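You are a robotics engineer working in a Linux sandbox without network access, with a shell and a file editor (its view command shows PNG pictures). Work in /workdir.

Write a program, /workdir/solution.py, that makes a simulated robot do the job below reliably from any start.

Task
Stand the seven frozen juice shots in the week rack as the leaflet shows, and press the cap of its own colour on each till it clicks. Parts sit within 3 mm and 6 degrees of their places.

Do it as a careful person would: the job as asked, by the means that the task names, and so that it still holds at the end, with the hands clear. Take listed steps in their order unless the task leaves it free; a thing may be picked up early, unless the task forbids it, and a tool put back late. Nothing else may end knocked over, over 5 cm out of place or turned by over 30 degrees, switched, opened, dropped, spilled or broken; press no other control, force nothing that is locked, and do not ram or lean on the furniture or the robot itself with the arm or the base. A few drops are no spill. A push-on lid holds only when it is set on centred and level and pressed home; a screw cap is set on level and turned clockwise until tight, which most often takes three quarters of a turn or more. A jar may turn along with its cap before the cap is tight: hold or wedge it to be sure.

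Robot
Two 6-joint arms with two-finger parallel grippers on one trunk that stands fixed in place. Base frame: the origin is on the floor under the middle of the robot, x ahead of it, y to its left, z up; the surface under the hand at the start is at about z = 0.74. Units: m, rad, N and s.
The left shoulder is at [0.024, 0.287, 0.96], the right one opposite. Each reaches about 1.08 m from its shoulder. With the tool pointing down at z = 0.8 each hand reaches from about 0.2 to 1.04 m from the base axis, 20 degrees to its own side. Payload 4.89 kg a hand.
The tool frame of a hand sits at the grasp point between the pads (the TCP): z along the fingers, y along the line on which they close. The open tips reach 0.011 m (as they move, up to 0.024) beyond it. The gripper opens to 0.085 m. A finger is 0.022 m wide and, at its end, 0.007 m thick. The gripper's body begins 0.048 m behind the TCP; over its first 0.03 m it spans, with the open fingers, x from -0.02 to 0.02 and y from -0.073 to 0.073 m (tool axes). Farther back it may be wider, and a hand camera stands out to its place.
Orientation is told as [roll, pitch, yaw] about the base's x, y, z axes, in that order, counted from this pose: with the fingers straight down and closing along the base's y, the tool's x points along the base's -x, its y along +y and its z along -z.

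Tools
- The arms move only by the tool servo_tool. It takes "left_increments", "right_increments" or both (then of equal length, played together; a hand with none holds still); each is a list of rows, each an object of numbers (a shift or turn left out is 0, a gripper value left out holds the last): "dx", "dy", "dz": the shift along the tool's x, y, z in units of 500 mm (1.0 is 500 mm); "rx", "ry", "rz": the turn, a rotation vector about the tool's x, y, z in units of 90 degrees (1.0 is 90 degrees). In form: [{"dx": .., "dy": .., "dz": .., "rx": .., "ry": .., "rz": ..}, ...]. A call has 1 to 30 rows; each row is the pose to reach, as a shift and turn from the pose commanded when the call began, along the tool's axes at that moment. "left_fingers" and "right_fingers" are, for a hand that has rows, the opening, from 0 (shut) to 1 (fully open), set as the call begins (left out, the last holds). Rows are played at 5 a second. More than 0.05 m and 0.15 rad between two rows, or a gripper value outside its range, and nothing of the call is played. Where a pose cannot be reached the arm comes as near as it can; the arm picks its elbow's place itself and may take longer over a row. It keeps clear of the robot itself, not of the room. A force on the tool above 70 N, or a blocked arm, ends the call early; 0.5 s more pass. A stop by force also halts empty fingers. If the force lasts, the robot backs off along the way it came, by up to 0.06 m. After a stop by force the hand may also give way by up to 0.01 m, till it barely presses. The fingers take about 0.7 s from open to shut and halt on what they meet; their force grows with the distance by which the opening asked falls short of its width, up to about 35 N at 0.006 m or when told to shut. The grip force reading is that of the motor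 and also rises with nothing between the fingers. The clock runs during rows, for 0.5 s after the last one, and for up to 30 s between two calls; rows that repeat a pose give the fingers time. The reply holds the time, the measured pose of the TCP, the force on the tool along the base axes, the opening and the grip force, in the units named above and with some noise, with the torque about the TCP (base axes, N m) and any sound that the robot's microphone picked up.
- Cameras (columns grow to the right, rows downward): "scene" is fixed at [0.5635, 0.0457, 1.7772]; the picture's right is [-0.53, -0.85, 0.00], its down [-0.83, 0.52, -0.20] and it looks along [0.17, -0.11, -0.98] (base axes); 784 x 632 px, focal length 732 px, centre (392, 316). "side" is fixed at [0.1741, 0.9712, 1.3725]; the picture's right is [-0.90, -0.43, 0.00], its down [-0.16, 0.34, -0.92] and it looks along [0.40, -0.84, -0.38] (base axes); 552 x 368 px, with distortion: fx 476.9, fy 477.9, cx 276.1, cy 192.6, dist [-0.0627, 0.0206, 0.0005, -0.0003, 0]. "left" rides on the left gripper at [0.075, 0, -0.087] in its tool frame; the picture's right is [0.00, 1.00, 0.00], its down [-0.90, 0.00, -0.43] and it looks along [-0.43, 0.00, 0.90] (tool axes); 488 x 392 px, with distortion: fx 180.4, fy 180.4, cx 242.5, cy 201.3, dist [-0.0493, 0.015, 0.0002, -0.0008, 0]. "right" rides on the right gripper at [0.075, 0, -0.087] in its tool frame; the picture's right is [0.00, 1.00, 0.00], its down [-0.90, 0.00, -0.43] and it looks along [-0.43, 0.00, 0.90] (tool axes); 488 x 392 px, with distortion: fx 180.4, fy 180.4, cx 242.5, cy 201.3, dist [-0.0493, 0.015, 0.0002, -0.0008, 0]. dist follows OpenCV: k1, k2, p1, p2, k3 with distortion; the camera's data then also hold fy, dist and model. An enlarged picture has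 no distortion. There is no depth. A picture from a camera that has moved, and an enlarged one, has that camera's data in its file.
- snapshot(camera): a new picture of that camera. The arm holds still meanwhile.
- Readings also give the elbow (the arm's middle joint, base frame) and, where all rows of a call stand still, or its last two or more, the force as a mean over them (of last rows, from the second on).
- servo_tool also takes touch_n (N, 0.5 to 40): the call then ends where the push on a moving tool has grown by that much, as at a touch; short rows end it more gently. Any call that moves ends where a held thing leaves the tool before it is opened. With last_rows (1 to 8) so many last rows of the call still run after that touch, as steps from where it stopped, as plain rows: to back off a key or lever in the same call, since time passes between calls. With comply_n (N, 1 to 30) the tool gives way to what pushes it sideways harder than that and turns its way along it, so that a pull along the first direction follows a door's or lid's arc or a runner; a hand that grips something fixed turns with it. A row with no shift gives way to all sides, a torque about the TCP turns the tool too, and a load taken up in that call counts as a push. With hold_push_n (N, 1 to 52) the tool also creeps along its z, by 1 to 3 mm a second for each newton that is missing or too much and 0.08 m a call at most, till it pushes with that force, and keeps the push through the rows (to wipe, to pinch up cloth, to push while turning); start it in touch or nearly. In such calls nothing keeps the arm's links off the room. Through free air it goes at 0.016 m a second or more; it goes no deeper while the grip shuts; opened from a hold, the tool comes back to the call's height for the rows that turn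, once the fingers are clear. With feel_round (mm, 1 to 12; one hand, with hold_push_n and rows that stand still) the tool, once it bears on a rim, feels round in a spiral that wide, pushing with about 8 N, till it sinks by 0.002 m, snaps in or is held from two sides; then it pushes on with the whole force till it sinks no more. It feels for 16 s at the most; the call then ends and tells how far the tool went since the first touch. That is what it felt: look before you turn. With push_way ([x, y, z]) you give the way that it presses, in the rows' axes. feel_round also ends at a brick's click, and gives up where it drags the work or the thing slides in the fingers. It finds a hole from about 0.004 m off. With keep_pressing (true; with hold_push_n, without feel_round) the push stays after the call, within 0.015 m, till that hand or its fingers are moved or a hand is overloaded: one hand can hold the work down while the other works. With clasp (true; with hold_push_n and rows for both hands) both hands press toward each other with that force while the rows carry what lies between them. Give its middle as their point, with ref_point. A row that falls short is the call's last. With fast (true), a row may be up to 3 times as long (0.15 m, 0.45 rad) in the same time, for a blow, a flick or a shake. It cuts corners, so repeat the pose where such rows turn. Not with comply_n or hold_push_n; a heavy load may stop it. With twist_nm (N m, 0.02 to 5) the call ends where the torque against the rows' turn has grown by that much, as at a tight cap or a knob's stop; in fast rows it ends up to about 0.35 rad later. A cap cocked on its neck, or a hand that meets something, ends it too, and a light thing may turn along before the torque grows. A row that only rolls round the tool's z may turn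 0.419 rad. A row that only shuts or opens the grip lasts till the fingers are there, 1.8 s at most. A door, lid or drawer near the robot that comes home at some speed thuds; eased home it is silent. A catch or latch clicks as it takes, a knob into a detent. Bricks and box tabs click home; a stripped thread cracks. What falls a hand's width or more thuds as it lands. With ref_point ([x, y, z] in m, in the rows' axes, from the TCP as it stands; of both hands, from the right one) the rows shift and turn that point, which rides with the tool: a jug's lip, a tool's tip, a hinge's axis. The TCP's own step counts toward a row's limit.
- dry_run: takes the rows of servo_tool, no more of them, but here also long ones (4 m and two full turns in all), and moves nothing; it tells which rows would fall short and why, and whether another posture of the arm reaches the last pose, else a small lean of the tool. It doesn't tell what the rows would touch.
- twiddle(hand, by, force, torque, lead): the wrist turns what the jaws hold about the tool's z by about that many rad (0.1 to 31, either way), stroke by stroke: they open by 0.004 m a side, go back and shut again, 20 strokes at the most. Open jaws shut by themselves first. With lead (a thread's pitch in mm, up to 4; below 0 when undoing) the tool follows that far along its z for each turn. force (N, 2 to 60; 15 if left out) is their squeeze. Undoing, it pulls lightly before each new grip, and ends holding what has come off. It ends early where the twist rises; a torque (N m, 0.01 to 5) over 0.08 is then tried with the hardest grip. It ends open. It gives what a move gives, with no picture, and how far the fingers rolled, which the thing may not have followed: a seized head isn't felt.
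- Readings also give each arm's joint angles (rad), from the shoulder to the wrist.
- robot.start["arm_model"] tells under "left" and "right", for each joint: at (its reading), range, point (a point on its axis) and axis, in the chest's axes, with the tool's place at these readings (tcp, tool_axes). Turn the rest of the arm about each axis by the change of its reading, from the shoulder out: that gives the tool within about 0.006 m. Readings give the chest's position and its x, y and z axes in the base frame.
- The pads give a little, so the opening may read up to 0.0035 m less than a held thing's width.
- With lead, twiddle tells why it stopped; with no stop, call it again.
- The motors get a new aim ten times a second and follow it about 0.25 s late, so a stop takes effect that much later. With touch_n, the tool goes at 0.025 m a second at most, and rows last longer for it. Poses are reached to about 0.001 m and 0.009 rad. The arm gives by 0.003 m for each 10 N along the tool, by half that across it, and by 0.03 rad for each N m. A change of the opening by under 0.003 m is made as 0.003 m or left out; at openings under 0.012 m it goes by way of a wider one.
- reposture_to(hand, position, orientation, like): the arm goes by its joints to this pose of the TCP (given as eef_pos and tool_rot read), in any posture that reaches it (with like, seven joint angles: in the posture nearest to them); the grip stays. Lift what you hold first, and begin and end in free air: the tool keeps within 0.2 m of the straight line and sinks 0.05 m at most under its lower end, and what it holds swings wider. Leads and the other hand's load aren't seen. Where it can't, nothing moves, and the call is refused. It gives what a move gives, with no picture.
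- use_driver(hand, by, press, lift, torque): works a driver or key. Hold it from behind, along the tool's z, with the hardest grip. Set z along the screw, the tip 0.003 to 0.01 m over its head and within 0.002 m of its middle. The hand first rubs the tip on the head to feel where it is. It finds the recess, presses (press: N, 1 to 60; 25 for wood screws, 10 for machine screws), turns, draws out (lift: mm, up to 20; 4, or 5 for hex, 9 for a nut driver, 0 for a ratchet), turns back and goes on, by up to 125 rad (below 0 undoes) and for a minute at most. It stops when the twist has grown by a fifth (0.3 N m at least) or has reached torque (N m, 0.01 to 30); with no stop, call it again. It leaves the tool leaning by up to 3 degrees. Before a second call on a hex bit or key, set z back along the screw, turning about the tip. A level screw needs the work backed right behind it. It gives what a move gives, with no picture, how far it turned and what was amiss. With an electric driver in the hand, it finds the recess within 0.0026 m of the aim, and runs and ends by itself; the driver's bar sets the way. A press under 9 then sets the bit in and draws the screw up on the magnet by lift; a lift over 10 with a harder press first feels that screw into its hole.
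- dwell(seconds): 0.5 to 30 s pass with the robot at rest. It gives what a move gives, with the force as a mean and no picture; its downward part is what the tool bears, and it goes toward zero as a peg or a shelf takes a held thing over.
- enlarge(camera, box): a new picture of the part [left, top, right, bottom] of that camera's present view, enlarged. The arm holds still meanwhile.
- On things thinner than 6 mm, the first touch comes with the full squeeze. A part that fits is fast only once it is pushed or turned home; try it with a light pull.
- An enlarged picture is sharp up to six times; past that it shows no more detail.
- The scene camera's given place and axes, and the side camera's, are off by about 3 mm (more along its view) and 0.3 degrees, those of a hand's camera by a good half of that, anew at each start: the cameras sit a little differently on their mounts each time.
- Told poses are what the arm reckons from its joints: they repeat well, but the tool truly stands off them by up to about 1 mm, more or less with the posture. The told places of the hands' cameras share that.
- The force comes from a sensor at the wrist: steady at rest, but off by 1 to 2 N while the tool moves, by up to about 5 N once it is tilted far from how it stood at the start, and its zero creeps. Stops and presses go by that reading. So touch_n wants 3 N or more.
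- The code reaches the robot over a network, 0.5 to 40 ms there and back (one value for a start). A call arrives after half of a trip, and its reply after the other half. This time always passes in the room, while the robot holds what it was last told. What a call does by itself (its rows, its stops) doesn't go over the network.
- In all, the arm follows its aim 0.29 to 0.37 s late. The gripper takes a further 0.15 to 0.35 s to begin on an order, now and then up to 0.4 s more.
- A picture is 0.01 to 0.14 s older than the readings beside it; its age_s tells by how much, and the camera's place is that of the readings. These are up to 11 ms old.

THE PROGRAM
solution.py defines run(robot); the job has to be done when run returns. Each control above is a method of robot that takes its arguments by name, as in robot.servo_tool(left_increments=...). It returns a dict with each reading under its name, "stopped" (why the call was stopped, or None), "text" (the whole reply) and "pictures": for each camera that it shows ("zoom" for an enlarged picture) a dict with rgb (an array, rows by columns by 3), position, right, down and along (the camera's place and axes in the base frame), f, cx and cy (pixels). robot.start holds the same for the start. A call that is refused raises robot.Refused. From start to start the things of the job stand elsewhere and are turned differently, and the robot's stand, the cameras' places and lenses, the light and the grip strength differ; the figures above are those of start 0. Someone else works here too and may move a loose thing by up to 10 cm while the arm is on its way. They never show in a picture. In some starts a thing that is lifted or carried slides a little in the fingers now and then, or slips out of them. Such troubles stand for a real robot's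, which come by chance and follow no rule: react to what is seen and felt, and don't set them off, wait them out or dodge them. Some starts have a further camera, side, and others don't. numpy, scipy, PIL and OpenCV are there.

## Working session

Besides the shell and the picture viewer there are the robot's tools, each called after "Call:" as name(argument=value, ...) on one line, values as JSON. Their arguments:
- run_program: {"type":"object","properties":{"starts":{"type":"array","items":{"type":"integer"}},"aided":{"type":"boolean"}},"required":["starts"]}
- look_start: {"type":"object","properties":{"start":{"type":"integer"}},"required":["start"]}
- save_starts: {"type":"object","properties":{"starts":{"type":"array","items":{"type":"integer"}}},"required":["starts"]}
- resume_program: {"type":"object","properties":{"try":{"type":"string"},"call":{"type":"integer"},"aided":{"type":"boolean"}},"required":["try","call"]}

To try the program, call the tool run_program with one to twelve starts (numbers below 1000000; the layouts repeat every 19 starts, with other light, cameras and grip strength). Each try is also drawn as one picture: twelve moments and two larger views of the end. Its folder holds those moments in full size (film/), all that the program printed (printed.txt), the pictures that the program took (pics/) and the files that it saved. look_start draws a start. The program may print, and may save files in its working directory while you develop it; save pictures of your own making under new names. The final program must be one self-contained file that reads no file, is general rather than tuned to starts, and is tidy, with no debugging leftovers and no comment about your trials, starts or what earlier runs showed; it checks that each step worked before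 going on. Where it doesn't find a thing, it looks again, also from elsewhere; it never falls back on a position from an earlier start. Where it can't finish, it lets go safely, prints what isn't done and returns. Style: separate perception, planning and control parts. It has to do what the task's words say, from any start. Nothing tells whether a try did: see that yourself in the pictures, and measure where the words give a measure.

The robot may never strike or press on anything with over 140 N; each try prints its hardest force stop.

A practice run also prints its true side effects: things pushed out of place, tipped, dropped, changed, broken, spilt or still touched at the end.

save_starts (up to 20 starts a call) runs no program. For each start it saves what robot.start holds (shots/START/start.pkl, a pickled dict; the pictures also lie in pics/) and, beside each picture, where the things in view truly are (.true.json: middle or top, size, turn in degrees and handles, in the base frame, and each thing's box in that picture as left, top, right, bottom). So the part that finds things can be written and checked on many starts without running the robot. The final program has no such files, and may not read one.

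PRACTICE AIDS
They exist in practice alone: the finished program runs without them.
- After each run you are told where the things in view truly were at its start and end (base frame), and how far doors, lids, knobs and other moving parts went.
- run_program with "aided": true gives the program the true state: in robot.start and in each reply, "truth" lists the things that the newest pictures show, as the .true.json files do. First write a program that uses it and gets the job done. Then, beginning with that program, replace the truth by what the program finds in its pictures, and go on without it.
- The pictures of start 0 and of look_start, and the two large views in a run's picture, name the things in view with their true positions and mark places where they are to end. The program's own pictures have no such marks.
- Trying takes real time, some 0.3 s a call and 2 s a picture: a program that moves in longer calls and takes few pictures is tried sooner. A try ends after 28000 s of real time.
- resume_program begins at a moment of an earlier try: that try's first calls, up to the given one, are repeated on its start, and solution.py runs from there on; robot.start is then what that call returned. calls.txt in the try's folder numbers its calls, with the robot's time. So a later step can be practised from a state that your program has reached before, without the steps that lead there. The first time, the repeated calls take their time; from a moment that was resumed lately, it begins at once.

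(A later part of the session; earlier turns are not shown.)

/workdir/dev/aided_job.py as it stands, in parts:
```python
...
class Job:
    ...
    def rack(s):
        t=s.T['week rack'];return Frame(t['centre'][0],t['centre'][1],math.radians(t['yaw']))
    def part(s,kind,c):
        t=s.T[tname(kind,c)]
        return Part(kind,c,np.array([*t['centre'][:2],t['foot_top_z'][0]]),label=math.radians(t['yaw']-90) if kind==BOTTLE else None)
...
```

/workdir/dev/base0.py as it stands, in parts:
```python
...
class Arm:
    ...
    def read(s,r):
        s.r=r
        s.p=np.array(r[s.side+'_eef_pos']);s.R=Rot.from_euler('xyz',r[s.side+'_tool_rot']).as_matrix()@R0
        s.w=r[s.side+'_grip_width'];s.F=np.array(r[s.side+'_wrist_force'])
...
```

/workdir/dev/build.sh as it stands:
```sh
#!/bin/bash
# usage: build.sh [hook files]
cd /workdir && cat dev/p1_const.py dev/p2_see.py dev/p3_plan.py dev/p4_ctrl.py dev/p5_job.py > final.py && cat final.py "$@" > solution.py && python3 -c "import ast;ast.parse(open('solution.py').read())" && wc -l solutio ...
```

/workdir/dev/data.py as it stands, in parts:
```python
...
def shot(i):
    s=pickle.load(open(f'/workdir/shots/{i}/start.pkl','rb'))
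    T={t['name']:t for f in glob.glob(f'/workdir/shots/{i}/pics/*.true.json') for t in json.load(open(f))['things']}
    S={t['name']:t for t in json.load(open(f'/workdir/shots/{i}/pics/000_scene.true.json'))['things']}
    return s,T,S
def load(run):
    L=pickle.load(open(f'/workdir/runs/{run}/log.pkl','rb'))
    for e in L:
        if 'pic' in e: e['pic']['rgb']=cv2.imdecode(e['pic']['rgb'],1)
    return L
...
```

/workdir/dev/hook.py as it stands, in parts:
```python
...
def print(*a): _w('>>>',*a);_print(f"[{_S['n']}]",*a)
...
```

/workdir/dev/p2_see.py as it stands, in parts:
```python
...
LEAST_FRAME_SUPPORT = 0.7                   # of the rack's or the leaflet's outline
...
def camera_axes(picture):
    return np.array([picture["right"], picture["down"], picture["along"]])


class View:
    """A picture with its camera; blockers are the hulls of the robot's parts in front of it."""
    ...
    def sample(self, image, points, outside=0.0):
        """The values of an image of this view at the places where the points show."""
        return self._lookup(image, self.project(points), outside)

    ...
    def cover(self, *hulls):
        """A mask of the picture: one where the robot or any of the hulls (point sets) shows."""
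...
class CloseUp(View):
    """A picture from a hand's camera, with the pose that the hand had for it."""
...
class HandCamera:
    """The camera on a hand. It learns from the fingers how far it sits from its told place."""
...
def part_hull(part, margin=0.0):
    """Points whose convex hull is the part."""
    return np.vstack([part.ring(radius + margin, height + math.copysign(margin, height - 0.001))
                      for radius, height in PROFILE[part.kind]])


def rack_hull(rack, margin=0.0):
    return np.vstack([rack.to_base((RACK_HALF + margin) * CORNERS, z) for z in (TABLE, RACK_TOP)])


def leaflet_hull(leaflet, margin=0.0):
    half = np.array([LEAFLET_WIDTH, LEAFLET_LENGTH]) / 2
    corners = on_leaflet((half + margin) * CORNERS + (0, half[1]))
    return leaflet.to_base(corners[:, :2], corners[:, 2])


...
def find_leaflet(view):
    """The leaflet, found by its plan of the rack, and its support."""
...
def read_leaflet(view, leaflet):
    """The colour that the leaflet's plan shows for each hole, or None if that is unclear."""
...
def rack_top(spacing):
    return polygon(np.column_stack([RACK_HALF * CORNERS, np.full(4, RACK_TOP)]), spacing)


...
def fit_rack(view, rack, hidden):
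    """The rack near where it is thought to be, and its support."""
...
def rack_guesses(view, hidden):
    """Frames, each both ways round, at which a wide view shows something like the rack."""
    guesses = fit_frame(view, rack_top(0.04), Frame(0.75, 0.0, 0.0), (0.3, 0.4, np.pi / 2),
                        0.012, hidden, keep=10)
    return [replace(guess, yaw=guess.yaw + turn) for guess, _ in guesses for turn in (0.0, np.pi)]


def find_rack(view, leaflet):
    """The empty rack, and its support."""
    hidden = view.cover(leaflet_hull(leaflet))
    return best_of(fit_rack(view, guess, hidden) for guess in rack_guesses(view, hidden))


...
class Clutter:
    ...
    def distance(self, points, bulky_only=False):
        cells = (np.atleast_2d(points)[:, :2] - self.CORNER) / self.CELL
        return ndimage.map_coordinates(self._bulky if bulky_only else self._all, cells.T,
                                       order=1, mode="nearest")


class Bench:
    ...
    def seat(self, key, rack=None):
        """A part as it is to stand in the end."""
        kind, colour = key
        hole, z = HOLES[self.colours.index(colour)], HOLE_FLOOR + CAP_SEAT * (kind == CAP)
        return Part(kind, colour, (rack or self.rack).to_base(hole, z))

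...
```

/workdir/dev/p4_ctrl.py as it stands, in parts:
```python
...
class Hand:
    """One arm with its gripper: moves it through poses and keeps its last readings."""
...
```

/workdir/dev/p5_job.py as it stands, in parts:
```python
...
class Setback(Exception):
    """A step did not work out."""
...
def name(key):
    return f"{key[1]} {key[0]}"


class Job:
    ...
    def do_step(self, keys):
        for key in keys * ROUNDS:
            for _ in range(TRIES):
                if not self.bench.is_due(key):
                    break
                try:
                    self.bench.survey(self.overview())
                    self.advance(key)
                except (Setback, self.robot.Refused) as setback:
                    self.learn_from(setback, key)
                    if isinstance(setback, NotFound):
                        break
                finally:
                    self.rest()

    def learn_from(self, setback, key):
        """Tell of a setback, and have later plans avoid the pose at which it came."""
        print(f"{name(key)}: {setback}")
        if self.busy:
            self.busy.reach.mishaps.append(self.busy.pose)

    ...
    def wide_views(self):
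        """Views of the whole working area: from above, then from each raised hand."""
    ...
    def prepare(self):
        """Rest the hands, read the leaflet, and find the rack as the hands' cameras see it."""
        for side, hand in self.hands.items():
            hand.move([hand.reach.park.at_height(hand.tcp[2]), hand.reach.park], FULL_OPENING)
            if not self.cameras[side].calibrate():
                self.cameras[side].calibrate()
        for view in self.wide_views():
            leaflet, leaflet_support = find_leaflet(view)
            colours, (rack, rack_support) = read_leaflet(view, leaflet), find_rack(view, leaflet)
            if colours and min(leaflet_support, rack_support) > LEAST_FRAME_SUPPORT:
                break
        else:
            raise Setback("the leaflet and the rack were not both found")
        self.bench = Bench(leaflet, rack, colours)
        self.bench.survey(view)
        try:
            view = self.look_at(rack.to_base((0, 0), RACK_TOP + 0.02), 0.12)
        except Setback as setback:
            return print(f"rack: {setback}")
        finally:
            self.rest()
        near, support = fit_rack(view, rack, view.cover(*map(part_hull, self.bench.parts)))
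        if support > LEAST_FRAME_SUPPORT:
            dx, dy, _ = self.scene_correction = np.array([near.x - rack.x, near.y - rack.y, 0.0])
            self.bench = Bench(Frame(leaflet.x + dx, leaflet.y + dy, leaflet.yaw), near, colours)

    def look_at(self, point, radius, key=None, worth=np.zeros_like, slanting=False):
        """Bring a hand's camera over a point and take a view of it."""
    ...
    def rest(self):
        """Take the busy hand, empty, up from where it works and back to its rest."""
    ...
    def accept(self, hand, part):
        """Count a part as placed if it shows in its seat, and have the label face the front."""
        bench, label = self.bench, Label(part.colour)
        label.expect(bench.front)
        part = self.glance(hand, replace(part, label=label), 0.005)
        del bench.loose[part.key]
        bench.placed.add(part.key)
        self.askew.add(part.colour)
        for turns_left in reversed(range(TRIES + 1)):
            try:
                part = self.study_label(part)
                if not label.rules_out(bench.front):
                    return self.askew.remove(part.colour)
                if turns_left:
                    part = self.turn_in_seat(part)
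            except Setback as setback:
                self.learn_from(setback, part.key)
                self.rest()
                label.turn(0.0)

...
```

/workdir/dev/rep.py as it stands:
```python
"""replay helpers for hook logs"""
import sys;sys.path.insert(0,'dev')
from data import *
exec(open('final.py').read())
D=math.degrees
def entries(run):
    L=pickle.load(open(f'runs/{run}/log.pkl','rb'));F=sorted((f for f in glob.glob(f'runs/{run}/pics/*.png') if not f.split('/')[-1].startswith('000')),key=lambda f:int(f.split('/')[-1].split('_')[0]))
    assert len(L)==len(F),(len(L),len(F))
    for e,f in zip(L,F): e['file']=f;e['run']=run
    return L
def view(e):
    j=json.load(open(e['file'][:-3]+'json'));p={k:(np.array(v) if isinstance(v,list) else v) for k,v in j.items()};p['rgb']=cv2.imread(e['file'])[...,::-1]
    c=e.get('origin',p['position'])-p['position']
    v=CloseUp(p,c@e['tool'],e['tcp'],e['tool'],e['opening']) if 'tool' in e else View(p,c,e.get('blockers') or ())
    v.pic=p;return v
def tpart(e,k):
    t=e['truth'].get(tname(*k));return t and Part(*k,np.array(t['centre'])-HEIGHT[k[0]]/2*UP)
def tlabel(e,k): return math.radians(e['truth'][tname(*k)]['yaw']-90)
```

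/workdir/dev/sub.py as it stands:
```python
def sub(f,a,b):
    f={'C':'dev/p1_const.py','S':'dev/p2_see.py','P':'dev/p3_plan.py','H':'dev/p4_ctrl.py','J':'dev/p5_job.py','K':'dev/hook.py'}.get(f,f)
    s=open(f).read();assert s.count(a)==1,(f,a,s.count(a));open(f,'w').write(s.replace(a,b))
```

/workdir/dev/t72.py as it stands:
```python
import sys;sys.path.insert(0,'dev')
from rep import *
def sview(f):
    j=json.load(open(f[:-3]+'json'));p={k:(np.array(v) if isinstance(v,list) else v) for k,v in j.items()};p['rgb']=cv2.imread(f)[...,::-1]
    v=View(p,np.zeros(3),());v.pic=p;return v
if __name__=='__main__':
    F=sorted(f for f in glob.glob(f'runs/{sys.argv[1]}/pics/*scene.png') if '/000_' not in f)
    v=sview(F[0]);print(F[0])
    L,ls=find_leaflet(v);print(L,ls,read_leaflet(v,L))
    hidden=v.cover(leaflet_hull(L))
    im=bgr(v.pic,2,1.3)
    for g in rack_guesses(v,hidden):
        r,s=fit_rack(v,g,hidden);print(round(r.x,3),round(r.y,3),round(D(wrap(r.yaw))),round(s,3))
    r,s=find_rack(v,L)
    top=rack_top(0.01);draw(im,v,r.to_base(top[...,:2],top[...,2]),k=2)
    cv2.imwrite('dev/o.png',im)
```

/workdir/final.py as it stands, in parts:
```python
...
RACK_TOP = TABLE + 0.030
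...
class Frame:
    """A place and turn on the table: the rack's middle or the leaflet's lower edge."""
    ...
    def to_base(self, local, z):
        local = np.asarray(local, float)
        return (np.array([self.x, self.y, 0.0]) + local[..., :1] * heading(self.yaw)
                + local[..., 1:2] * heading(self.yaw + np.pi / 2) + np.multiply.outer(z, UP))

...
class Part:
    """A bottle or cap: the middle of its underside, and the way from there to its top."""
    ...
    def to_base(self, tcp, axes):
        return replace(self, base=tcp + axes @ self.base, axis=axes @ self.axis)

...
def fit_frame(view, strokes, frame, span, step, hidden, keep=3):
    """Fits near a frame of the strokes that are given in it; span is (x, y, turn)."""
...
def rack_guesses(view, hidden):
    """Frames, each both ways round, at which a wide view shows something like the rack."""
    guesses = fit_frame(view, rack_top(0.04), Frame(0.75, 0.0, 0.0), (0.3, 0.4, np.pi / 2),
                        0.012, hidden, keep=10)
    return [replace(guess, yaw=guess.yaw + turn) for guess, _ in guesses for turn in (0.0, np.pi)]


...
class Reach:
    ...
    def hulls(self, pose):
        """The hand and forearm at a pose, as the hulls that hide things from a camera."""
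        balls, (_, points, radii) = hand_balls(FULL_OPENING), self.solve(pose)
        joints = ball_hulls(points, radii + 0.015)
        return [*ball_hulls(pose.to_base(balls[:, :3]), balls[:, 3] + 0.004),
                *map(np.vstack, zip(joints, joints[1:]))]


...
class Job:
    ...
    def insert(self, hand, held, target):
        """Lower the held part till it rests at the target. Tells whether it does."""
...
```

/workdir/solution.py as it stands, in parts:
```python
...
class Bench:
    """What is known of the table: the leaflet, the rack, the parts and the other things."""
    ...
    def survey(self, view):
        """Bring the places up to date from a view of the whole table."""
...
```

View /workdir/dev/o.png

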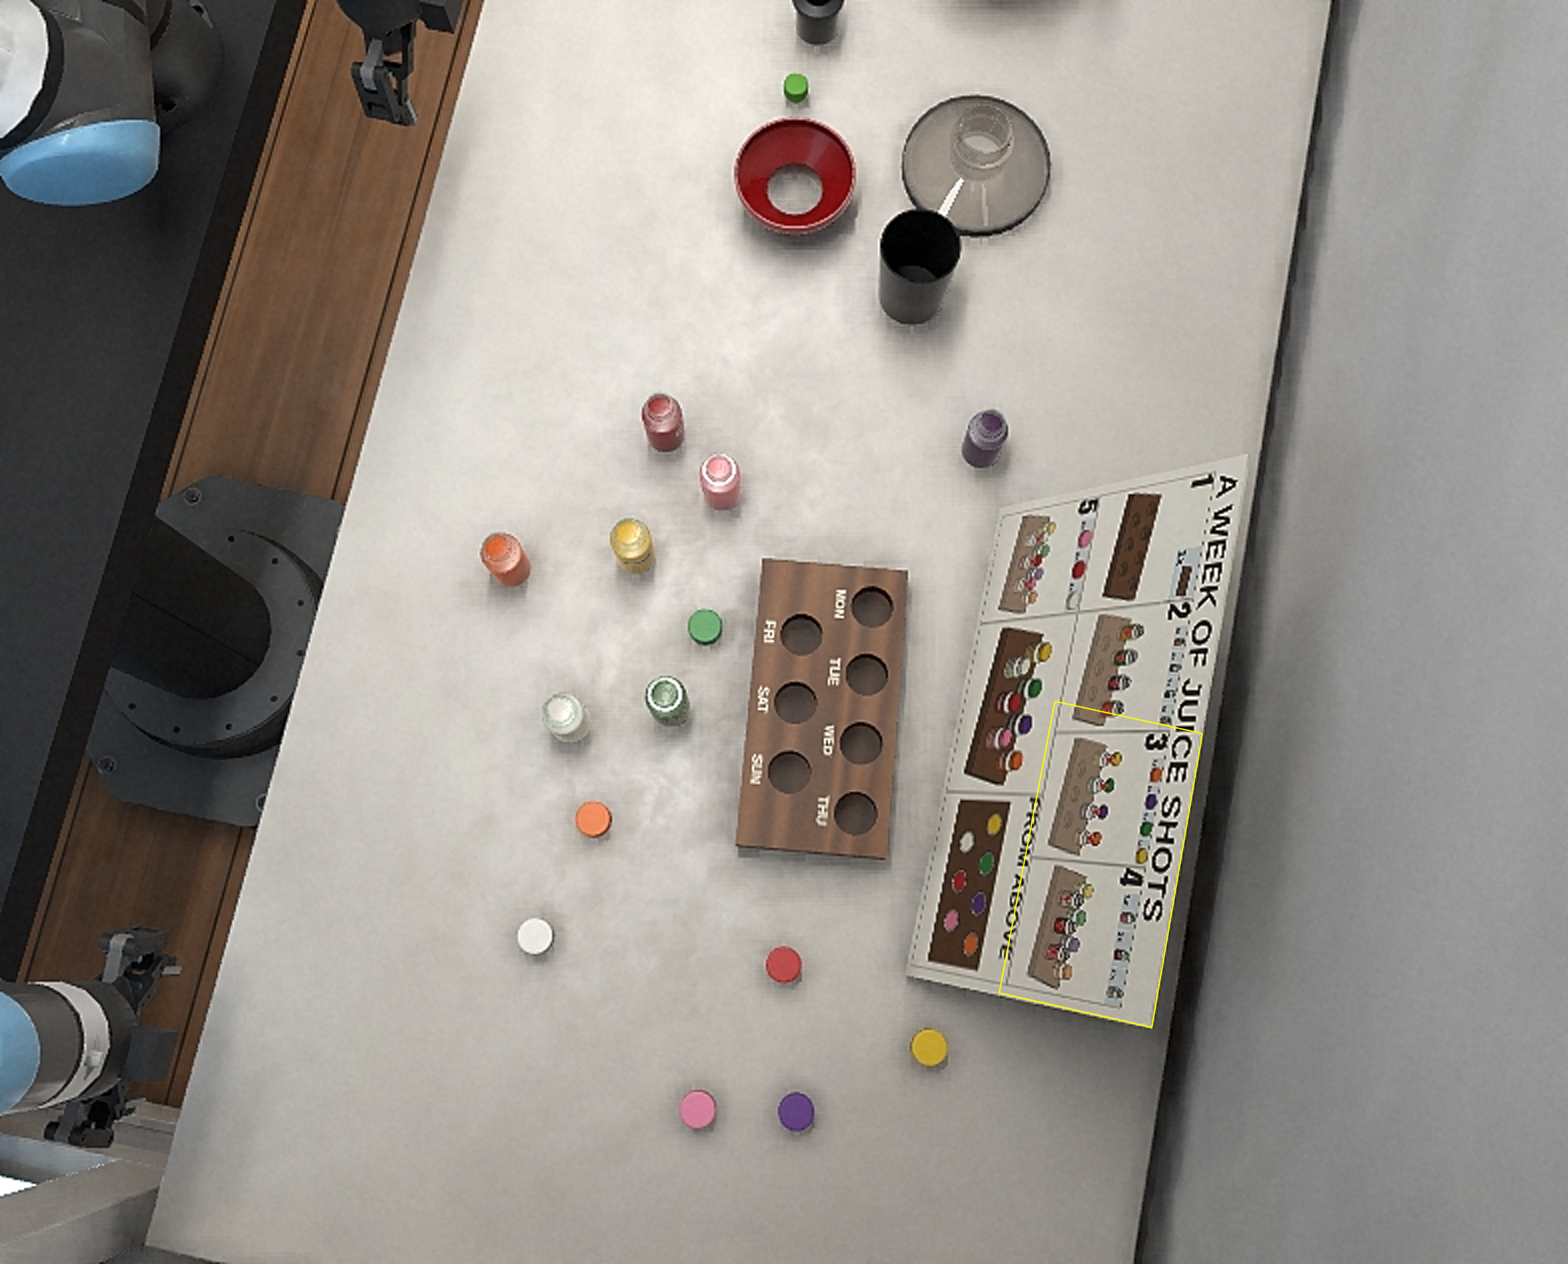

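```bash
cd /workdir && sed -n 240,392p final.py; grep -n "^def fit_frame" -A22 final.py; ls shots | wc -l; ls runs | wc -l
```

```text
PLAN_DOT_RADIUS = 0.009


# ---- Pictures ------------------------------------------------------------------------

def camera_axes(picture):
    return np.array([picture["right"], picture["down"], picture["along"]])


class View:
    """A picture with its camera; blockers are the hulls of the robot's parts in front of it."""

    def __init__(self, picture, correction=0.0, blockers=()):
        self.rgb = picture["rgb"].astype(np.float32)
        self.origin = np.array(picture["position"]) + correction
        self.axes = camera_axes(picture)
        self.focal = np.array([picture["f"], picture.get("fy", picture["f"])])
        self.centre = np.array([picture["cx"], picture["cy"]]) - 0.5
        self.blockers = list(blockers)
        if "dist" in picture:
            lens = np.column_stack([np.vstack([np.diag(self.focal), (0, 0)]), (*self.centre, 1)])
            self.rgb = cv2.undistort(self.rgb, lens, np.array(picture["dist"]))
        self._smooth = cv2.GaussianBlur(self.rgb, None, 0.7)
        self._slopes = {}

    def project(self, points):
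        local = (points - self.origin) @ self.axes.T
        return self.centre + self.focal * local[..., :2] / np.maximum(local[..., 2:], 1e-3)

    def pixel_size(self, point):
        return distance(point, self.origin) / self.focal[0]

    def sample(self, image, points, outside=0.0):
        """The values of an image of this view at the places where the points show."""
        return self._lookup(image, self.project(points), outside)

    @staticmethod
    def _lookup(image, pixels, outside=0.0):
        flat = pixels.reshape(-1, 2).astype(np.float32)
        padded = np.pad(flat, ((0, -len(flat) % 1024), (0, 0))).reshape(-1, 1024, 2)
        values = cv2.remap(image, padded, None, cv2.INTER_LINEAR, borderValue=(outside,) * 4)
        return values.reshape(-1, *image.shape[2:])[:len(flat)].reshape(
            *pixels.shape[:-1], *image.shape[2:])

    def tones(self, points):
        """Log colours at the points, in which a change of light is a mere shift."""
        return np.log(self.sample(self._smooth, points) + 6)

    @cached_property
    def off_table(self):
        """A mask of the picture: one where it shows something other than bare table."""
        small = cv2.resize(self.rgb, None, fx=1 / 8, fy=1 / 8, interpolation=cv2.INTER_AREA)
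        table = cv2.resize(cv2.medianBlur(np.uint8(small), 25), self.rgb.shape[1::-1])
        tone = np.log((self._smooth + 6) / (table + 6.0))
        edge = np.linalg.norm(np.dstack(self.slopes(0.7)), axis=2)
        return np.float32((np.ptp(tone, axis=2) > 0.25) | (tone.mean(2) < -0.9) | (edge > 0.15))

    def cover(self, *hulls):
        """A mask of the picture: one where the robot or any of the hulls (point sets) shows."""
        mask = np.zeros(self.rgb.shape[:2], np.uint8)
        for hull in (*self.blockers, *hulls):
            ahead = hull[(hull - self.origin) @ self.axes[2] > 0.02]
            if len(ahead):
                cv2.fillConvexPoly(mask, cv2.convexHull(np.int32(self.project(ahead) + 0.5)), 1)
        return mask.astype(np.float32)

    def slopes(self, blur):
        """The picture's colour steps along its columns and rows, at a blur in pixels."""
        blur = 2 ** (round(2 * math.log2(max(blur, 0.7))) / 2)
        if blur not in self._slopes:
            smooth = cv2.GaussianBlur(self.rgb, None, blur)
            gain = 2.5 * math.hypot(blur, 0.8) / (cv2.blur(self.rgb.max(2), (61, 61)) + 40)
            self._slopes[blur] = [cv2.Sobel(smooth, -1, *way, scale=1 / 8) * gain[..., None]
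                                  for way in ((1, 0), (0, 1))]
        return self._slopes[blur]

    def support(self, strokes, blur, hidden):
        """How well the picture's edges follow each outline (a set of strokes), from 0 to 1."""
        ends = self.project(strokes).astype(np.float32)
        run = ends[..., 1, :] - ends[..., 0, :]
        length = np.linalg.norm(run, axis=-1) + 1e-6
        pixels = ends[..., 0, :] + np.multiply.outer(np.float32([1 / 6, 1 / 2, 5 / 6]), run)
        across, down = (self._lookup(slope, pixels).mean(0) for slope in self.slopes(blur))
        contrast = np.linalg.norm(across * run[..., 1:] - down * run[..., :1], axis=-1) / length
        seen = length * (1 - self._lookup(hidden, pixels[1], outside=1.0))
        found = (seen * contrast / (contrast + EDGE_CONTRAST)).sum(-1)
        return found / np.maximum(seen.sum(-1), 0.6 * length.sum(-1))


class CloseUp(View):
    """A picture from a hand's camera, with the pose that the hand had for it."""

    def __init__(self, picture, correction, tcp, tool, opening):
        fingers = finger_balls(opening)
        super().__init__(picture, tool @ correction,
                         ball_hulls(tcp + fingers[:, :3] @ tool.T, fingers[:, 3]))
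        self.tcp, self.tool = tcp, tool
        self.table = self._light_grey()     # the table's log colour

    def _light_grey(self):
        tones = np.log(self._smooth[::4, ::4].reshape(-1, 3) + 6)
        purity, brightness = np.ptp(tones, axis=1), tones.mean(1)
        greyish = purity <= max(np.percentile(purity, 20), 0.35)
        low, high = np.percentile(brightness[greyish], (60, 90))
        return np.median(tones[greyish & (brightness >= low) & (brightness <= high)], 0)


class HandCamera:
    """The camera on a hand. It learns from the fingers how far it sits from its told place."""

    def __init__(self, robot, hand):
        self.robot, self.hand = robot, hand
        self.lens = robot.start["pictures"][hand.side]
        self.place = (self.lens["position"] - hand.tcp) @ hand.axes
        self.axes = camera_axes(self.lens) @ hand.axes
        self.correction = np.zeros(3)
        self._table_tones = []      # one for each view; not every view shows the table

    def look(self, point, radius):
        """An enlarged view of what lies within radius of the point."""
        hand, lens = self.hand, self.lens
        local = self.axes @ ((point - hand.tcp) @ hand.axes - self.place)
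        size = np.array(lens["rgb"].shape[1::-1])
        half = size * np.clip(lens["f"] * radius / local[2] / size[1], 0.084, 0.48)
        middle = np.clip((lens["cx"], lens["cy"]) + lens["f"] * local[:2] / local[2],
                         half, size - half)
        box = [int(edge) for edge in (*(middle - half), *(middle + half))]
        picture = self.robot.enlarge(camera=hand.side, box=box)["pictures"]["zoom"]
        tool = camera_axes(picture).T @ self.axes
        view = CloseUp(picture, self.correction, picture["position"] - tool @ self.place, tool,
                       hand.opening)
        self._table_tones.append(view.table)
        view.table = np.median(self._table_tones, 0)
        return view

    def calibrate(self):
        """Measure the camera's place by the fully open fingers. Tells whether they were seen."""
        view = self.look(self.hand.tcp, 0.055)
        strokes = np.concatenate([segment(*edge * (1, side, 1), 6)
                                  for edge in FINGER_EDGES for side in (-1, 1)])

        def outline(shift):
            return view.tcp + (strokes + shift[..., None, None, :]) @ view.tool.T

        shift, support = fit(view, outline, np.zeros(3), np.full(3, 0.007), 0.001,
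                             finest=0.0001)[0]
        if support > 0.55:
            self.correction = self.correction - shift
        return support > 0.55


# ---- Outlines, and fitting them to a picture -----------------------------------------

484:def fit_frame(view, strokes, frame, span, step, hidden, keep=3):
485-    """Fits near a frame of the strokes that are given in it; span is (x, y, turn)."""
486-    def outline(values):
487-        yaw = values[..., 2, None, None] / LEVER
488-        return ((values * (1, 1, 0))[..., None, None, :] + strokes[..., 2:] * UP
489-                + strokes[..., :1] * heading(yaw) + strokes[..., 1:2] * heading(yaw + np.pi / 2))
490-
491-    found = fit(view, outline, (frame.x, frame.y, frame.yaw * LEVER),
492-                np.multiply(span, (1, 1, LEVER)), step, hidden, keep)
493-    return [(Frame(x, y, wrap(turn / LEVER)), support) for (x, y, turn), support in found]
494-
495-
496-def part_hull(part, margin=0.0):
497-    """Points whose convex hull is the part."""
498-    return np.vstack([part.ring(radius + margin, height + math.copysign(margin, height - 0.001))
499-                      for radius, height in PROFILE[part.kind]])
500-
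501-
502-def rack_hull(rack, margin=0.0):
503-    return np.vstack([rack.to_base((RACK_HALF + margin) * CORNERS, z) for z in (TABLE, RACK_TOP)])
504-
505-
506-def leaflet_hull(leaflet, margin=0.0):
59
152
```

Call:
save_starts(starts=[1000,1001,1002,1003,1004,1005,1006,1007,1008,1009,1010,1011,1012,1013,1014,1015,1016,1017,1018,1019])

```text
shots/1000: start.pkl, pics/000_scene.true.json, pics/000_right.true.json, pics/000_left.true.json, pics/000_side.true.json
shots/1001: start.pkl, pics/000_scene.true.json, pics/000_right.true.json, pics/000_left.true.json, pics/000_side.true.json
shots/1002: start.pkl, pics/000_scene.true.json, pics/000_right.true.json, pics/000_left.true.json, pics/000_side.true.json
shots/1003: start.pkl, pics/000_scene.true.json, pics/000_right.true.json, pics/000_left.true.json, pics/000_side.true.json
shots/1004: start.pkl, pics/000_scene.true.json, pics/000_right.true.json, pics/000_left.true.json, pics/000_side.true.json
shots/1005: start.pkl, pics/000_scene.true.json, pics/000_right.true.json, pics/000_left.true.json, pics/000_side.true.json
shots/1006: start.pkl, pics/000_scene.true.json, pics/000_right.true.json, pics/000_left.true.json, pics/000_side.true.json
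shots/1007: start.pkl, pics/000_scene.true.json, pics/000_right.true.json, pics/000_left.true.json, pics/000_side.true.json
shots/1008: start.pkl, pics/000_scene.true.json, pics/000_right.true.json, pics/000_left.true.json, pics/000_side.true.json
shots/1009: start.pkl, pics/000_scene.true.json, pics/000_right.true.json, pics/000_left.true.json, pics/000_side.true.json
shots/1010: start.pkl, pics/000_scene.true.json, pics/000_right.true.json, pics/000_left.true.json, pics/000_side.true.json
shots/1011: start.pkl, pics/000_scene.true.json, pics/000_right.true.json, pics/000_left.true.json, pics/000_side.true.json
shots/1012: start.pkl, pics/000_scene.true.json, pics/000_right.true.json, pics/000_left.true.json, pics/000_side.true.json
shots/1013: start.pkl, pics/000_scene.true.json, pics/000_right.true.json, pics/000_left.true.json, pics/000_side.true.json
shots/1014: start.pkl, pics/000_scene.true.json, pics/000_right.true.json, pics/000_left.true.json, pics/000_side.true.json
shots/1015: start.pkl, pics/000_scene.true.json, pics/000_right.true.json, pics/000_left.true.json, pics/000_side.true.json
shots/1016: start.pkl, pics/000_scene.true.json, pics/000_right.true.json, pics/000_left.true.json, pics/000_side.true.json
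shots/1017: start.pkl, pics/000_scene.true.json, pics/000_right.true.json, pics/000_left.true.json, pics/000_side.true.json
shots/1018: start.pkl, pics/000_scene.true.json, pics/000_right.true.json, pics/000_left.true.json, pics/000_side.true.json
shots/1019: start.pkl, pics/000_scene.true.json, pics/000_right.true.json, pics/000_left.true.json, pics/000_side.true.json
```

Call:
save_starts(starts=[1020,1021,1022,1023,1024,1025,1026,1027,1028,1029,1030,1031,1032,1033,1034,1035,1036,1037,1038,1039])

```text
shots/1020: start.pkl, pics/000_scene.true.json, pics/000_right.true.json, pics/000_left.true.json, pics/000_side.true.json
shots/1021: start.pkl, pics/000_scene.true.json, pics/000_right.true.json, pics/000_left.true.json, pics/000_side.true.json
shots/1022: start.pkl, pics/000_scene.true.json, pics/000_right.true.json, pics/000_left.true.json, pics/000_side.true.json
shots/1023: start.pkl, pics/000_scene.true.json, pics/000_right.true.json, pics/000_left.true.json, pics/000_side.true.json
shots/1024: start.pkl, pics/000_scene.true.json, pics/000_right.true.json, pics/000_left.true.json, pics/000_side.true.json
shots/1025: start.pkl, pics/000_scene.true.json, pics/000_right.true.json, pics/000_left.true.json, pics/000_side.true.json
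shots/1026: start.pkl, pics/000_scene.true.json, pics/000_right.true.json, pics/000_left.true.json, pics/000_side.true.json
shots/1027: start.pkl, pics/000_scene.true.json, pics/000_right.true.json, pics/000_left.true.json, pics/000_side.true.json
shots/1028: start.pkl, pics/000_scene.true.json, pics/000_right.true.json, pics/000_left.true.json, pics/000_side.true.json
shots/1029: start.pkl, pics/000_scene.true.json, pics/000_right.true.json, pics/000_left.true.json, pics/000_side.true.json
shots/1030: start.pkl, pics/000_scene.true.json, pics/000_right.true.json, pics/000_left.true.json, pics/000_side.true.json
shots/1031: start.pkl, pics/000_scene.true.json, pics/000_right.true.json, pics/000_left.true.json, pics/000_side.true.json
shots/1032: start.pkl, pics/000_scene.true.json, pics/000_right.true.json, pics/000_left.true.json, pics/000_side.true.json
shots/1033: start.pkl, pics/000_scene.true.json, pics/000_right.true.json, pics/000_left.true.json, pics/000_side.true.json
shots/1034: start.pkl, pics/000_scene.true.json, pics/000_right.true.json, pics/000_left.true.json, pics/000_side.true.json
shots/1035: start.pkl, pics/000_scene.true.json, pics/000_right.true.json, pics/000_left.true.json, pics/000_side.true.json
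shots/1036: start.pkl, pics/000_scene.true.json, pics/000_right.true.json, pics/000_left.true.json, pics/000_side.true.json
shots/1037: start.pkl, pics/000_scene.true.json, pics/000_right.true.json, pics/000_left.true.json, pics/000_side.true.json
shots/1038: start.pkl, pics/000_scene.true.json, pics/000_right.true.json, pics/000_left.true.json, pics/000_side.true.json
shots/1039: start.pkl, pics/000_scene.true.json, pics/000_right.true.json, pics/000_left.true.json, pics/000_side.true.json
```

Call:
save_starts(starts=[1040,1041,1042,1043,1044,1045,1046,1047,1048,1049,1050,1051,1052,1053,1054,1055,1056,1057,1058,1059])

```text
shots/1040: start.pkl, pics/000_scene.true.json, pics/000_right.true.json, pics/000_left.true.json, pics/000_side.true.json
shots/1041: start.pkl, pics/000_scene.true.json, pics/000_right.true.json, pics/000_left.true.json, pics/000_side.true.json
shots/1042: start.pkl, pics/000_scene.true.json, pics/000_right.true.json, pics/000_left.true.json, pics/000_side.true.json
shots/1043: start.pkl, pics/000_scene.true.json, pics/000_right.true.json, pics/000_left.true.json, pics/000_side.true.json
shots/1044: start.pkl, pics/000_scene.true.json, pics/000_right.true.json, pics/000_left.true.json, pics/000_side.true.json
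shots/1045: start.pkl, pics/000_scene.true.json, pics/000_right.true.json, pics/000_left.true.json, pics/000_side.true.json
shots/1046: start.pkl, pics/000_scene.true.json, pics/000_right.true.json, pics/000_left.true.json, pics/000_side.true.json
shots/1047: start.pkl, pics/000_scene.true.json, pics/000_right.true.json, pics/000_left.true.json, pics/000_side.true.json
shots/1048: start.pkl, pics/000_scene.true.json, pics/000_right.true.json, pics/000_left.true.json, pics/000_side.true.json
shots/1049: start.pkl, pics/000_scene.true.json, pics/000_right.true.json, pics/000_left.true.json, pics/000_side.true.json
shots/1050: start.pkl, pics/000_scene.true.json, pics/000_right.true.json, pics/000_left.true.json, pics/000_side.true.json
shots/1051: start.pkl, pics/000_scene.true.json, pics/000_right.true.json, pics/000_left.true.json, pics/000_side.true.json
shots/1052: start.pkl, pics/000_scene.true.json, pics/000_right.true.json, pics/000_left.true.json, pics/000_side.true.json
shots/1053: start.pkl, pics/000_scene.true.json, pics/000_right.true.json, pics/000_left.true.json, pics/000_side.true.json
shots/1054: start.pkl, pics/000_scene.true.json, pics/000_right.true.json, pics/000_left.true.json, pics/000_side.true.json
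shots/1055: start.pkl, pics/000_scene.true.json, pics/000_right.true.json, pics/000_left.true.json, pics/000_side.true.json
shots/1056: start.pkl, pics/000_scene.true.json, pics/000_right.true.json, pics/000_left.true.json, pics/000_side.true.json
shots/1057: start.pkl, pics/000_scene.true.json, pics/000_right.true.json, pics/000_left.true.json, pics/000_side.true.json
shots/1058: start.pkl, pics/000_scene.true.json, pics/000_right.true.json, pics/000_left.true.json, pics/000_side.true.json
shots/1059: start.pkl, pics/000_scene.true.json, pics/000_right.true.json, pics/000_left.true.json, pics/000_side.true.json
```

```bash
cd /workdir && cat > dev/t73.py <<'E'
"""first overview of every run: true and false rack fits with the share shown"""
import sys;sys.path.insert(0,'dev')
from t72 import *
TR={}
for i in range(19):
    s,T,S=shot(i);t=T['week rack'];TR[i]=Frame(*t['centre'][:2],math.radians(t['yaw']))
def share(v,r,hidden):
    top=rack_top(0.01).mean(1)
    return 1-v.sample(hidden,r.to_base(top[:,:2],top[:,2]),outside=1.0).mean()
seen=set();jobs=[]
for d in sorted(glob.glob('runs/*_start*')):
    n=int(d.split('start')[-1]);F=sorted(f for f in glob.glob(d+'/pics/*scene.png') if '/000_' not in f)
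    if n in seen or not F or int(F[0].split('/')[-1].split('_')[0])>8: continue
    seen.add(n);jobs.append((n,F[0]))
if __name__=='__main__':
    out=[]
    for n,f in jobs[int(sys.argv[1])::2]:
        v=sview(f);L,ls=find_leaflet(v);hidden=v.cover(leaflet_hull(L));T=TR[n%19]
        fits=[(*fit_rack(v,g,hidden),) for g in rack_guesses(v,hidden)]
        out.append(dict(n=n,f=f,L=(L.x,L.y,L.yaw),ls=ls,col=read_leaflet(v,L),fits=[(s,share(v,r,hidden),distance(rack_hull(r),rack_hull(T)).max()) for r,s in fits]))
    pickle.dump(out,open(f'dev/first{sys.argv[1]}.pkl','wb'))
E
(timeout 570 python3 dev/t73.py 0 &) ; timeout 570 python3 dev/t73.py 1; for i in $(seq 10); do pgrep -f t73.py >/dev/null || break; sleep 3; done; python3 - <<'E'
import pickle,numpy as np
R=pickle.load(open('dev/first0.pkl','rb'))+pickle.load(open('dev/first1.pkl','rb'));print(len(R))
tr=[max([f for f in r['fits'] if f[2]<0.025] or [(0,0,0)]) for r in R]
print('true sup',np.percentile([t[0] for t in tr],(0,2,10,50)).round(2),'share',np.percentile([t[1] for t in tr],(0,2,10,50)).round(2))
for lim in (0,0.3,0.5,0.7):
    fa=[max([f for f in r['fits'] if f[2]>=0.025 and f[1]>=lim] or [(0,0,0)]) for r in R]
    print(lim,'false',np.percentile([f[0] for f in fa],(50,90,98,100)).round(2),'margin',np.percentile([t[0]-f[0] for t,f in zip(tr,fa)],(0,2,10,50)).round(2))
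print('leaflet',np.percentile([r['ls'] for r in R],(0,2,10,50)).round(2),'bad colours',[r['n'] for r in R if r['col']!=['yellow','green','purple','orange','white','red','pink']])
E
```

```text
111
true sup [0.79 0.81 0.83 0.85] share [0.83 0.91 0.99 1.  ]
0 false [0.65 0.68 0.72 0.93] margin [-0.12  0.14  0.17  0.2 ]
0.3 false [0.65 0.68 0.72 0.93] margin [-0.12  0.14  0.17  0.2 ]
0.5 false [0.65 0.68 0.7  0.73] margin [0.11 0.15 0.17 0.2 ]
0.7 false [0.65 0.68 0.68 0.7 ] margin [0.15 0.17 0.17 0.2 ]
leaflet [0.8  0.86 0.87 0.88] bad colours []
```

```bash
cd /workdir && grep -n "^def best_of" -A4 final.py && python3 - <<'E'
import sys;sys.path.insert(0,'dev')
from sub import *
sub('S','''    guesses = fit_frame(view, rack_top(0.04), Frame(0.75, 0.0, 0.0), (0.3, 0.4, np.pi / 2),
                        0.012, hidden, keep=10)
    return [replace(guess, yaw=guess.yaw + turn) for guess, _ in guesses for turn in (0.0, np.pi)]
''','''    def mostly_shown(rack):
        edges = rack.to_base(rack_top(0.01).mean(1)[:, :2], RACK_TOP)
        return view.sample(hidden, edges, outside=1.0).mean() < 0.35

    guesses = fit_frame(view, rack_top(0.04), Frame(0.75, 0.0, 0.0), (0.3, 0.4, np.pi / 2),
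                        0.012, hidden, keep=10)
    return [replace(guess, yaw=guess.yaw + turn) for guess, _ in guesses if mostly_shown(guess)
            for turn in (0.0, np.pi)]
''')
E
dev/build.sh; cat > dev/t74.py <<'E'
"""close look at the rack after the first overview, in every recorded run"""
import sys;sys.path.insert(0,'dev')
from t73 import *
out=[]
for n,f in jobs:
    d=f.rsplit('/',1)[0];P=sorted((p for p in glob.glob(d+'/*.png') if '/000_' not in p),key=lambda p:int(p.split('/')[-1].split('_')[0]))
    z=P[P.index(f)+1]
    if 'zoom' not in z: continue
    v=sview(z);T=TR[n%19];r,s=fit_rack(v,T,v.cover())
    off=[fit_rack(v,Frame(T.x+a,T.y+b,T.yaw),v.cover())[1] for a,b in ((0.04,0.0),(0,-0.05),(-0.06,0.04))]
    out.append((s,1000*distance(rack_hull(r),rack_hull(T)).max(),max(off),n))
o=np.array(out);print(len(o),'support',np.percentile(o[:,0],(0,2,10,50)).round(2),'off mm',np.percentile(o[:,1],(50,90,100)).round(1),'displaced',np.percentile(o[:,2],(50,90,100)).round(2))
E
timeout 570 python3 dev/t74.py
```

```text
425:def best_of(fits):
426-    return max(fits, key=lambda found: found[1])
427-
428-
429-def strokes_through(points):
2108 solution.py
106 support [0.   0.   0.58 0.75] off mm [2.3 3.9 5.8] displaced [0.6  0.66 0.69]
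```

```bash
cd /workdir && cat > dev/t75.py <<'E'
"""rack, leaflet and parts from the start pictures (arms not parked)"""
import sys;sys.path.insert(0,'dev')
from t72 import *
class R_: pass
out=[]
for n in sorted(int(d.split('/')[1]) for d in glob.glob('shots/*'))[int(sys.argv[1])::2]:
    if n<1000: continue
    s,T,S=shot(n);r=R_();r.start=s;H=[Hand(r,k) for k in('left','right')]
    v=View(s['pictures']['scene'],np.zeros(3),[h for k in H for h in k.reach.hulls(k.pose)])
    t=T['week rack'];TR=Frame(*t['centre'][:2],math.radians(t['yaw']))
    L,ls=find_leaflet(v);col=read_leaflet(v,L);rk,rs=find_rack(v,L)
    top=rack_top(0.01).mean(1);sh=1-v.sample(v.cover(leaflet_hull(L)),TR.to_base(top[:,:2],top[:,2]),outside=1.0).mean()
    err=1000*distance(rack_hull(rk),rack_hull(TR)).max() if rk else -1
    ok=bool(col) and min(ls,rs)>LEAST_FRAME_SUPPORT
    out.append((n,ls,rs,err,sh,col==list(NAMES),ok))
    if not(ok and err<25 and col==list(NAMES)): print(n,'ACCEPTED WRONG' if ok else 'rejected',round(ls,2),round(rs,2),round(err),'shown',round(sh,2),col==list(NAMES),flush=True)
o=np.array(out,float);g=o[o[:,6]>0];print(len(o),'accepted',len(g),'leaflet',np.percentile(g[:,1],(0,10,50)).round(2),'rack',np.percentile(g[:,2],(0,10,50)).round(2),'err',np.percentile(g[:,3],(50,100)).round())
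E
(timeout 560 python3 dev/t75.py 0 > dev/o0.txt 2>&1 &) ; timeout 560 python3 dev/t75.py 1; for i in $(seq 10); do pgrep -f t75.py >/dev/null || break; sleep 3; done; cat dev/o0.txt
```

```text
30 accepted 30 leaflet [0.87 0.87 0.88] rack [0.82 0.83 0.85] err [ 5. 12.]
30 accepted 30 leaflet [0.77 0.87 0.88] rack [0.82 0.83 0.85] err [ 5. 13.]
```

```bash
cd /workdir && grep -h "\] scene (" runs/01[1-9]*/trace.txt runs/02*/trace.txt | grep -c "(0.0 0.0 0.0)"; grep -h "\] scene (" runs/01[1-9]*/trace.txt runs/02*/trace.txt | wc -l; grep -l "rack:" runs/*/printed.txt; cat > dev/t76.py <<'E'
import sys;sys.path.insert(0,'dev')
from t73 import *
out=[]
for d in sorted(glob.glob('runs/01[1-9]*/log.pkl')+glob.glob('runs/02*/log.pkl')):
    run=d.split('/')[1]
    try: L=entries(run)
    except Exception: continue
    i=next((i for i,e in enumerate(L) if e.get('tag')=='survey'),None)
    if i is None or i>3 or 'rack' not in L[i]: continue
    sv,e=L[i],L[i+1];v=sview(e['file'])
    s,T,S=shot(int(run.split('start')[1])%19);r_=type('R',(),dict(start=s))();h=Hand(r_,e['side']);c=HandCamera(r_,h)
    tool=camera_axes(v.pic).T@c.axes;v=CloseUp(v.pic,np.zeros(3),v.pic['position']-tool@c.place,tool,e['opening'])
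    hid=v.cover(*(part_hull(Part(*p)) for p in sv['loose'].values()));R=Frame(*sv['rack'])
    off=[fit_rack(v,Frame(R.x+a,R.y+b,R.yaw),hid)[1] for a,b in ((0.04,0.0),(0,-0.05),(-0.06,0.04))]
    out.append((fit_rack(v,R,hid)[1],*off,fit_rack(v,Frame(R.x,R.y,R.yaw+np.pi),hid)[1]))
print(len(out));print(np.percentile(out,(0,5,50,95,100),axis=0).round(2))
E
timeout 560 python3 dev/t76.py
```

```text
0
68
runs/028_start621/printed.txt
64
[[0.5  0.35 0.49 0.34 0.41]
 [0.54 0.36 0.51 0.36 0.45]
 [0.75 0.41 0.63 0.41 0.49]
 [0.83 0.46 0.68 0.44 0.55]
 [0.83 0.47 0.69 0.45 0.59]]
```

```bash
cd /workdir && python3 - <<'E'
import sys;sys.path.insert(0,'dev')
from sub import *
sub('S','''    return max(fits, key=lambda found: found[1])
''','''    return max(fits, key=lambda found: found[1], default=(None, 0.0))
''')
sub('J','''        for view in self.wide_views():
            leaflet, leaflet_support = find_leaflet(view)
            colours, (rack, rack_support) = read_leaflet(view, leaflet), find_rack(view, leaflet)
            if colours and min(leaflet_support, rack_support) > LEAST_FRAME_SUPPORT:
                break
        else:
            raise Setback("the leaflet and the rack were not both found")
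        self.bench = Bench(leaflet, rack, colours)
        self.bench.survey(view)
        try:
            view = self.look_at(rack.to_base((0, 0), RACK_TOP + 0.02), 0.12)
        except Setback as setback:
            return print(f"rack: {setback}")
        finally:
            self.rest()
        near, support''','''        for view in self.wide_views():
            try:
                return self.find_bench(view)
            except Setback as setback:
                self.learn_from(setback, "rack")
                self.rest()
        raise Setback("the leaflet and the rack were not both found")

    def find_bench(self, view):
        """Find the leaflet and the rack in a wide view, then measure the rack from close by."""
        leaflet, leaflet_support = find_leaflet(view)
        colours, (rack, rack_support) = read_leaflet(view, leaflet), find_rack(view, leaflet)
        if not colours or min(leaflet_support, rack_support) < LEAST_FRAME_SUPPORT:
            raise Setback("it does not show clearly with its leaflet")
        self.bench = Bench(leaflet, rack, colours)
        self.bench.survey(view)
        view = self.look_at(rack.to_base((0, 0), RACK_TOP + 0.02), 0.12)
        self.rest()
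        near, support''')
sub('J','''    def learn_from(self, setback, key):
        """Tell of a setback, and have later plans avoid the pose at which it came."""
        print(f"{name(key)}: {setback}")''','''    def learn_from(self, setback, subject):
        """Tell of a setback, and have later plans avoid the pose at which it came."""
        print(f"{subject}: {setback}")''')
s=open('dev/p5_job.py').read()
s=s.replace('self.learn_from(setback, key)','self.learn_from(setback, name(key))').replace('self.learn_from(setback, part.key)','self.learn_from(setback, name(part.key))')
open('dev/p5_job.py','w').write(s)
E
dev/build.sh; diff dev/final_027.py solution.py; python3 dev/t50.py; awk 'length>100' solution.py | wc -l; python3 dev/t72.py 028_start621 | tail -14
```

```text
2111 solution.py
426c426
<     return max(fits, key=lambda found: found[1])
---
>     return max(fits, key=lambda found: found[1], default=(None, 0.0))
640a641,644
>     def mostly_shown(rack):
>         edges = rack.to_base(rack_top(0.01).mean(1)[:, :2], RACK_TOP)
>         return view.sample(hidden, edges, outside=1.0).mean() < 0.35
> 
643c647,648
<     return [replace(guess, yaw=guess.yaw + turn) for guess, _ in guesses for turn in (0.0, np.pi)]
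---
>     return [replace(guess, yaw=guess.yaw + turn) for guess, _ in guesses if mostly_shown(guess)
>             for turn in (0.0, np.pi)]
1693c1698
<                     self.learn_from(setback, key)
---
>                     self.learn_from(setback, name(key))
1699c1704
<     def learn_from(self, setback, key):
---
>     def learn_from(self, setback, subject):
1701c1706
<         print(f"{name(key)}: {setback}")
---
>         print(f"{subject}: {setback}")
1754c1759
<                 self.learn_from(setback, key)
---
>                 self.learn_from(setback, name(key))
1790,1795c1795,1807
<             leaflet, leaflet_support = find_leaflet(view)
<             colours, (rack, rack_support) = read_leaflet(view, leaflet), find_rack(view, leaflet)
<             if colours and min(leaflet_support, rack_support) > LEAST_FRAME_SUPPORT:
<                 break
<         else:
<             raise Setback("the leaflet and the rack were not both found")
---
>             try:
>                 return self.find_bench(view)
>             except Setback as setback:
>                 self.learn_from(setback, "rack")
>                 self.rest()
>         raise Setback("the leaflet and the rack were not both found")
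> 
>     def find_bench(self, view):
>         """Find the leaflet and the rack in a wide view, then measure the rack from close by."""
>         leaflet, leaflet_support = find_leaflet(view)
>         colours, (rack, rack_support) = read_leaflet(view, leaflet), find_rack(view, leaflet)
>         if not colours or min(leaflet_support, rack_support) < LEAST_FRAME_SUPPORT:
>             raise Setback("it does not show clearly with its leaflet")
1798,1803c1810,1811
<         try:
<             view = self.look_at(rack.to_base((0, 0), RACK_TOP + 0.02), 0.12)
<         except Setback as setback:
<             return print(f"rack: {setback}")
<         finally:
<             self.rest()
---
>         view = self.look_at(rack.to_base((0, 0), RACK_TOP + 0.02), 0.12)
>         self.rest()
2077c2085
<                 self.learn_from(setback, part.key)
---
>                 self.learn_from(setback, name(part.key))
unused ['__getitem__']
attrs []
undefined set()
0
runs/028_start621/pics/006_scene.png
Frame(x=np.float64(0.898125), y=np.float64(-0.03300000000000001), yaw=np.float64(-1.5807963267948966)) 0.84721434 ['yellow', 'green', 'purple', 'orange', 'white', 'red', 'pink']
0.78 -0.03 97 0.597
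0.78 -0.031 -83 0.813
0.78 -0.031 -83 0.813
0.78 -0.03 97 0.597
0.787 -0.09 -83 0.554
0.792 -0.059 97 0.55
0.713 0.404 -26 0.452
0.724 0.417 157 0.455
0.834 0.032 5 0.439
0.832 0.037 -173 0.447
```

```bash
cd /workdir && cat > dev/t77.py <<'E'
"""_follow_rack on late overviews (rack partly or wholly filled): true and false supports"""
import sys;sys.path.insert(0,'dev')
from t73 import *
out=[]
for n,f in jobs[int(sys.argv[1])::2]:
    d=f.rsplit('/',1)[0]
    if not d.startswith(('runs/02','runs/01')) or n==621: continue
    F=sorted((p for p in glob.glob(d+'/*scene.png')),key=lambda p:int(p.split('/')[-1].split('_')[0]))
    if len(F)<16: continue
    v=sview(F[-1]);L,_=find_leaflet(sview(f));T,_=fit_rack(sview(f),TR[n%19],sview(f).cover(leaflet_hull(L)))
    B=Bench(L,T,list(NAMES));B.placed=set(B.keys);lh=leaflet_hull(L)
    def fitted(r): return fit_rack(v,r,v.cover(lh,*[part_hull(B.seat(k,r),0.003) for k in B.placed]))
    mv=lambda r:distance(rack_hull(r),rack_hull(T))
    G=[fitted(g) for g in rack_guesses(v,v.cover(lh)) if mv(g).mean()<0.13]
    out.append((n,fitted(T)[1],max([s for r,s in G if mv(r).max()>0.008] or [0])))
o=np.array(out);print(len(o),'true',np.percentile(o[:,1],(0,10,50)).round(2),'false',np.percentile(o[:,2],(50,90,100)).round(2),'margin',np.percentile(o[:,1]-o[:,2],(0,5,50)).round(2),[(int(a),round(b,2),round(c,2)) for a,b,c in o if c>0.72])
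E
(timeout 560 python3 dev/t77.py 0 > dev/o0.txt 2>&1 &) ; timeout 560 python3 dev/t77.py 1; for i in $(seq 10); do pgrep -f t77.py >/dev/null || break; sleep 3; done; cat dev/o0.txt
```

```text
53 true [0.77 0.81 0.83] false [0.52 0.59 0.71] margin [0.14 0.22 0.31] []
53 true [0.74 0.8  0.84] false [0.53 0.67 0.72] margin [0.07 0.15 0.32] []
```

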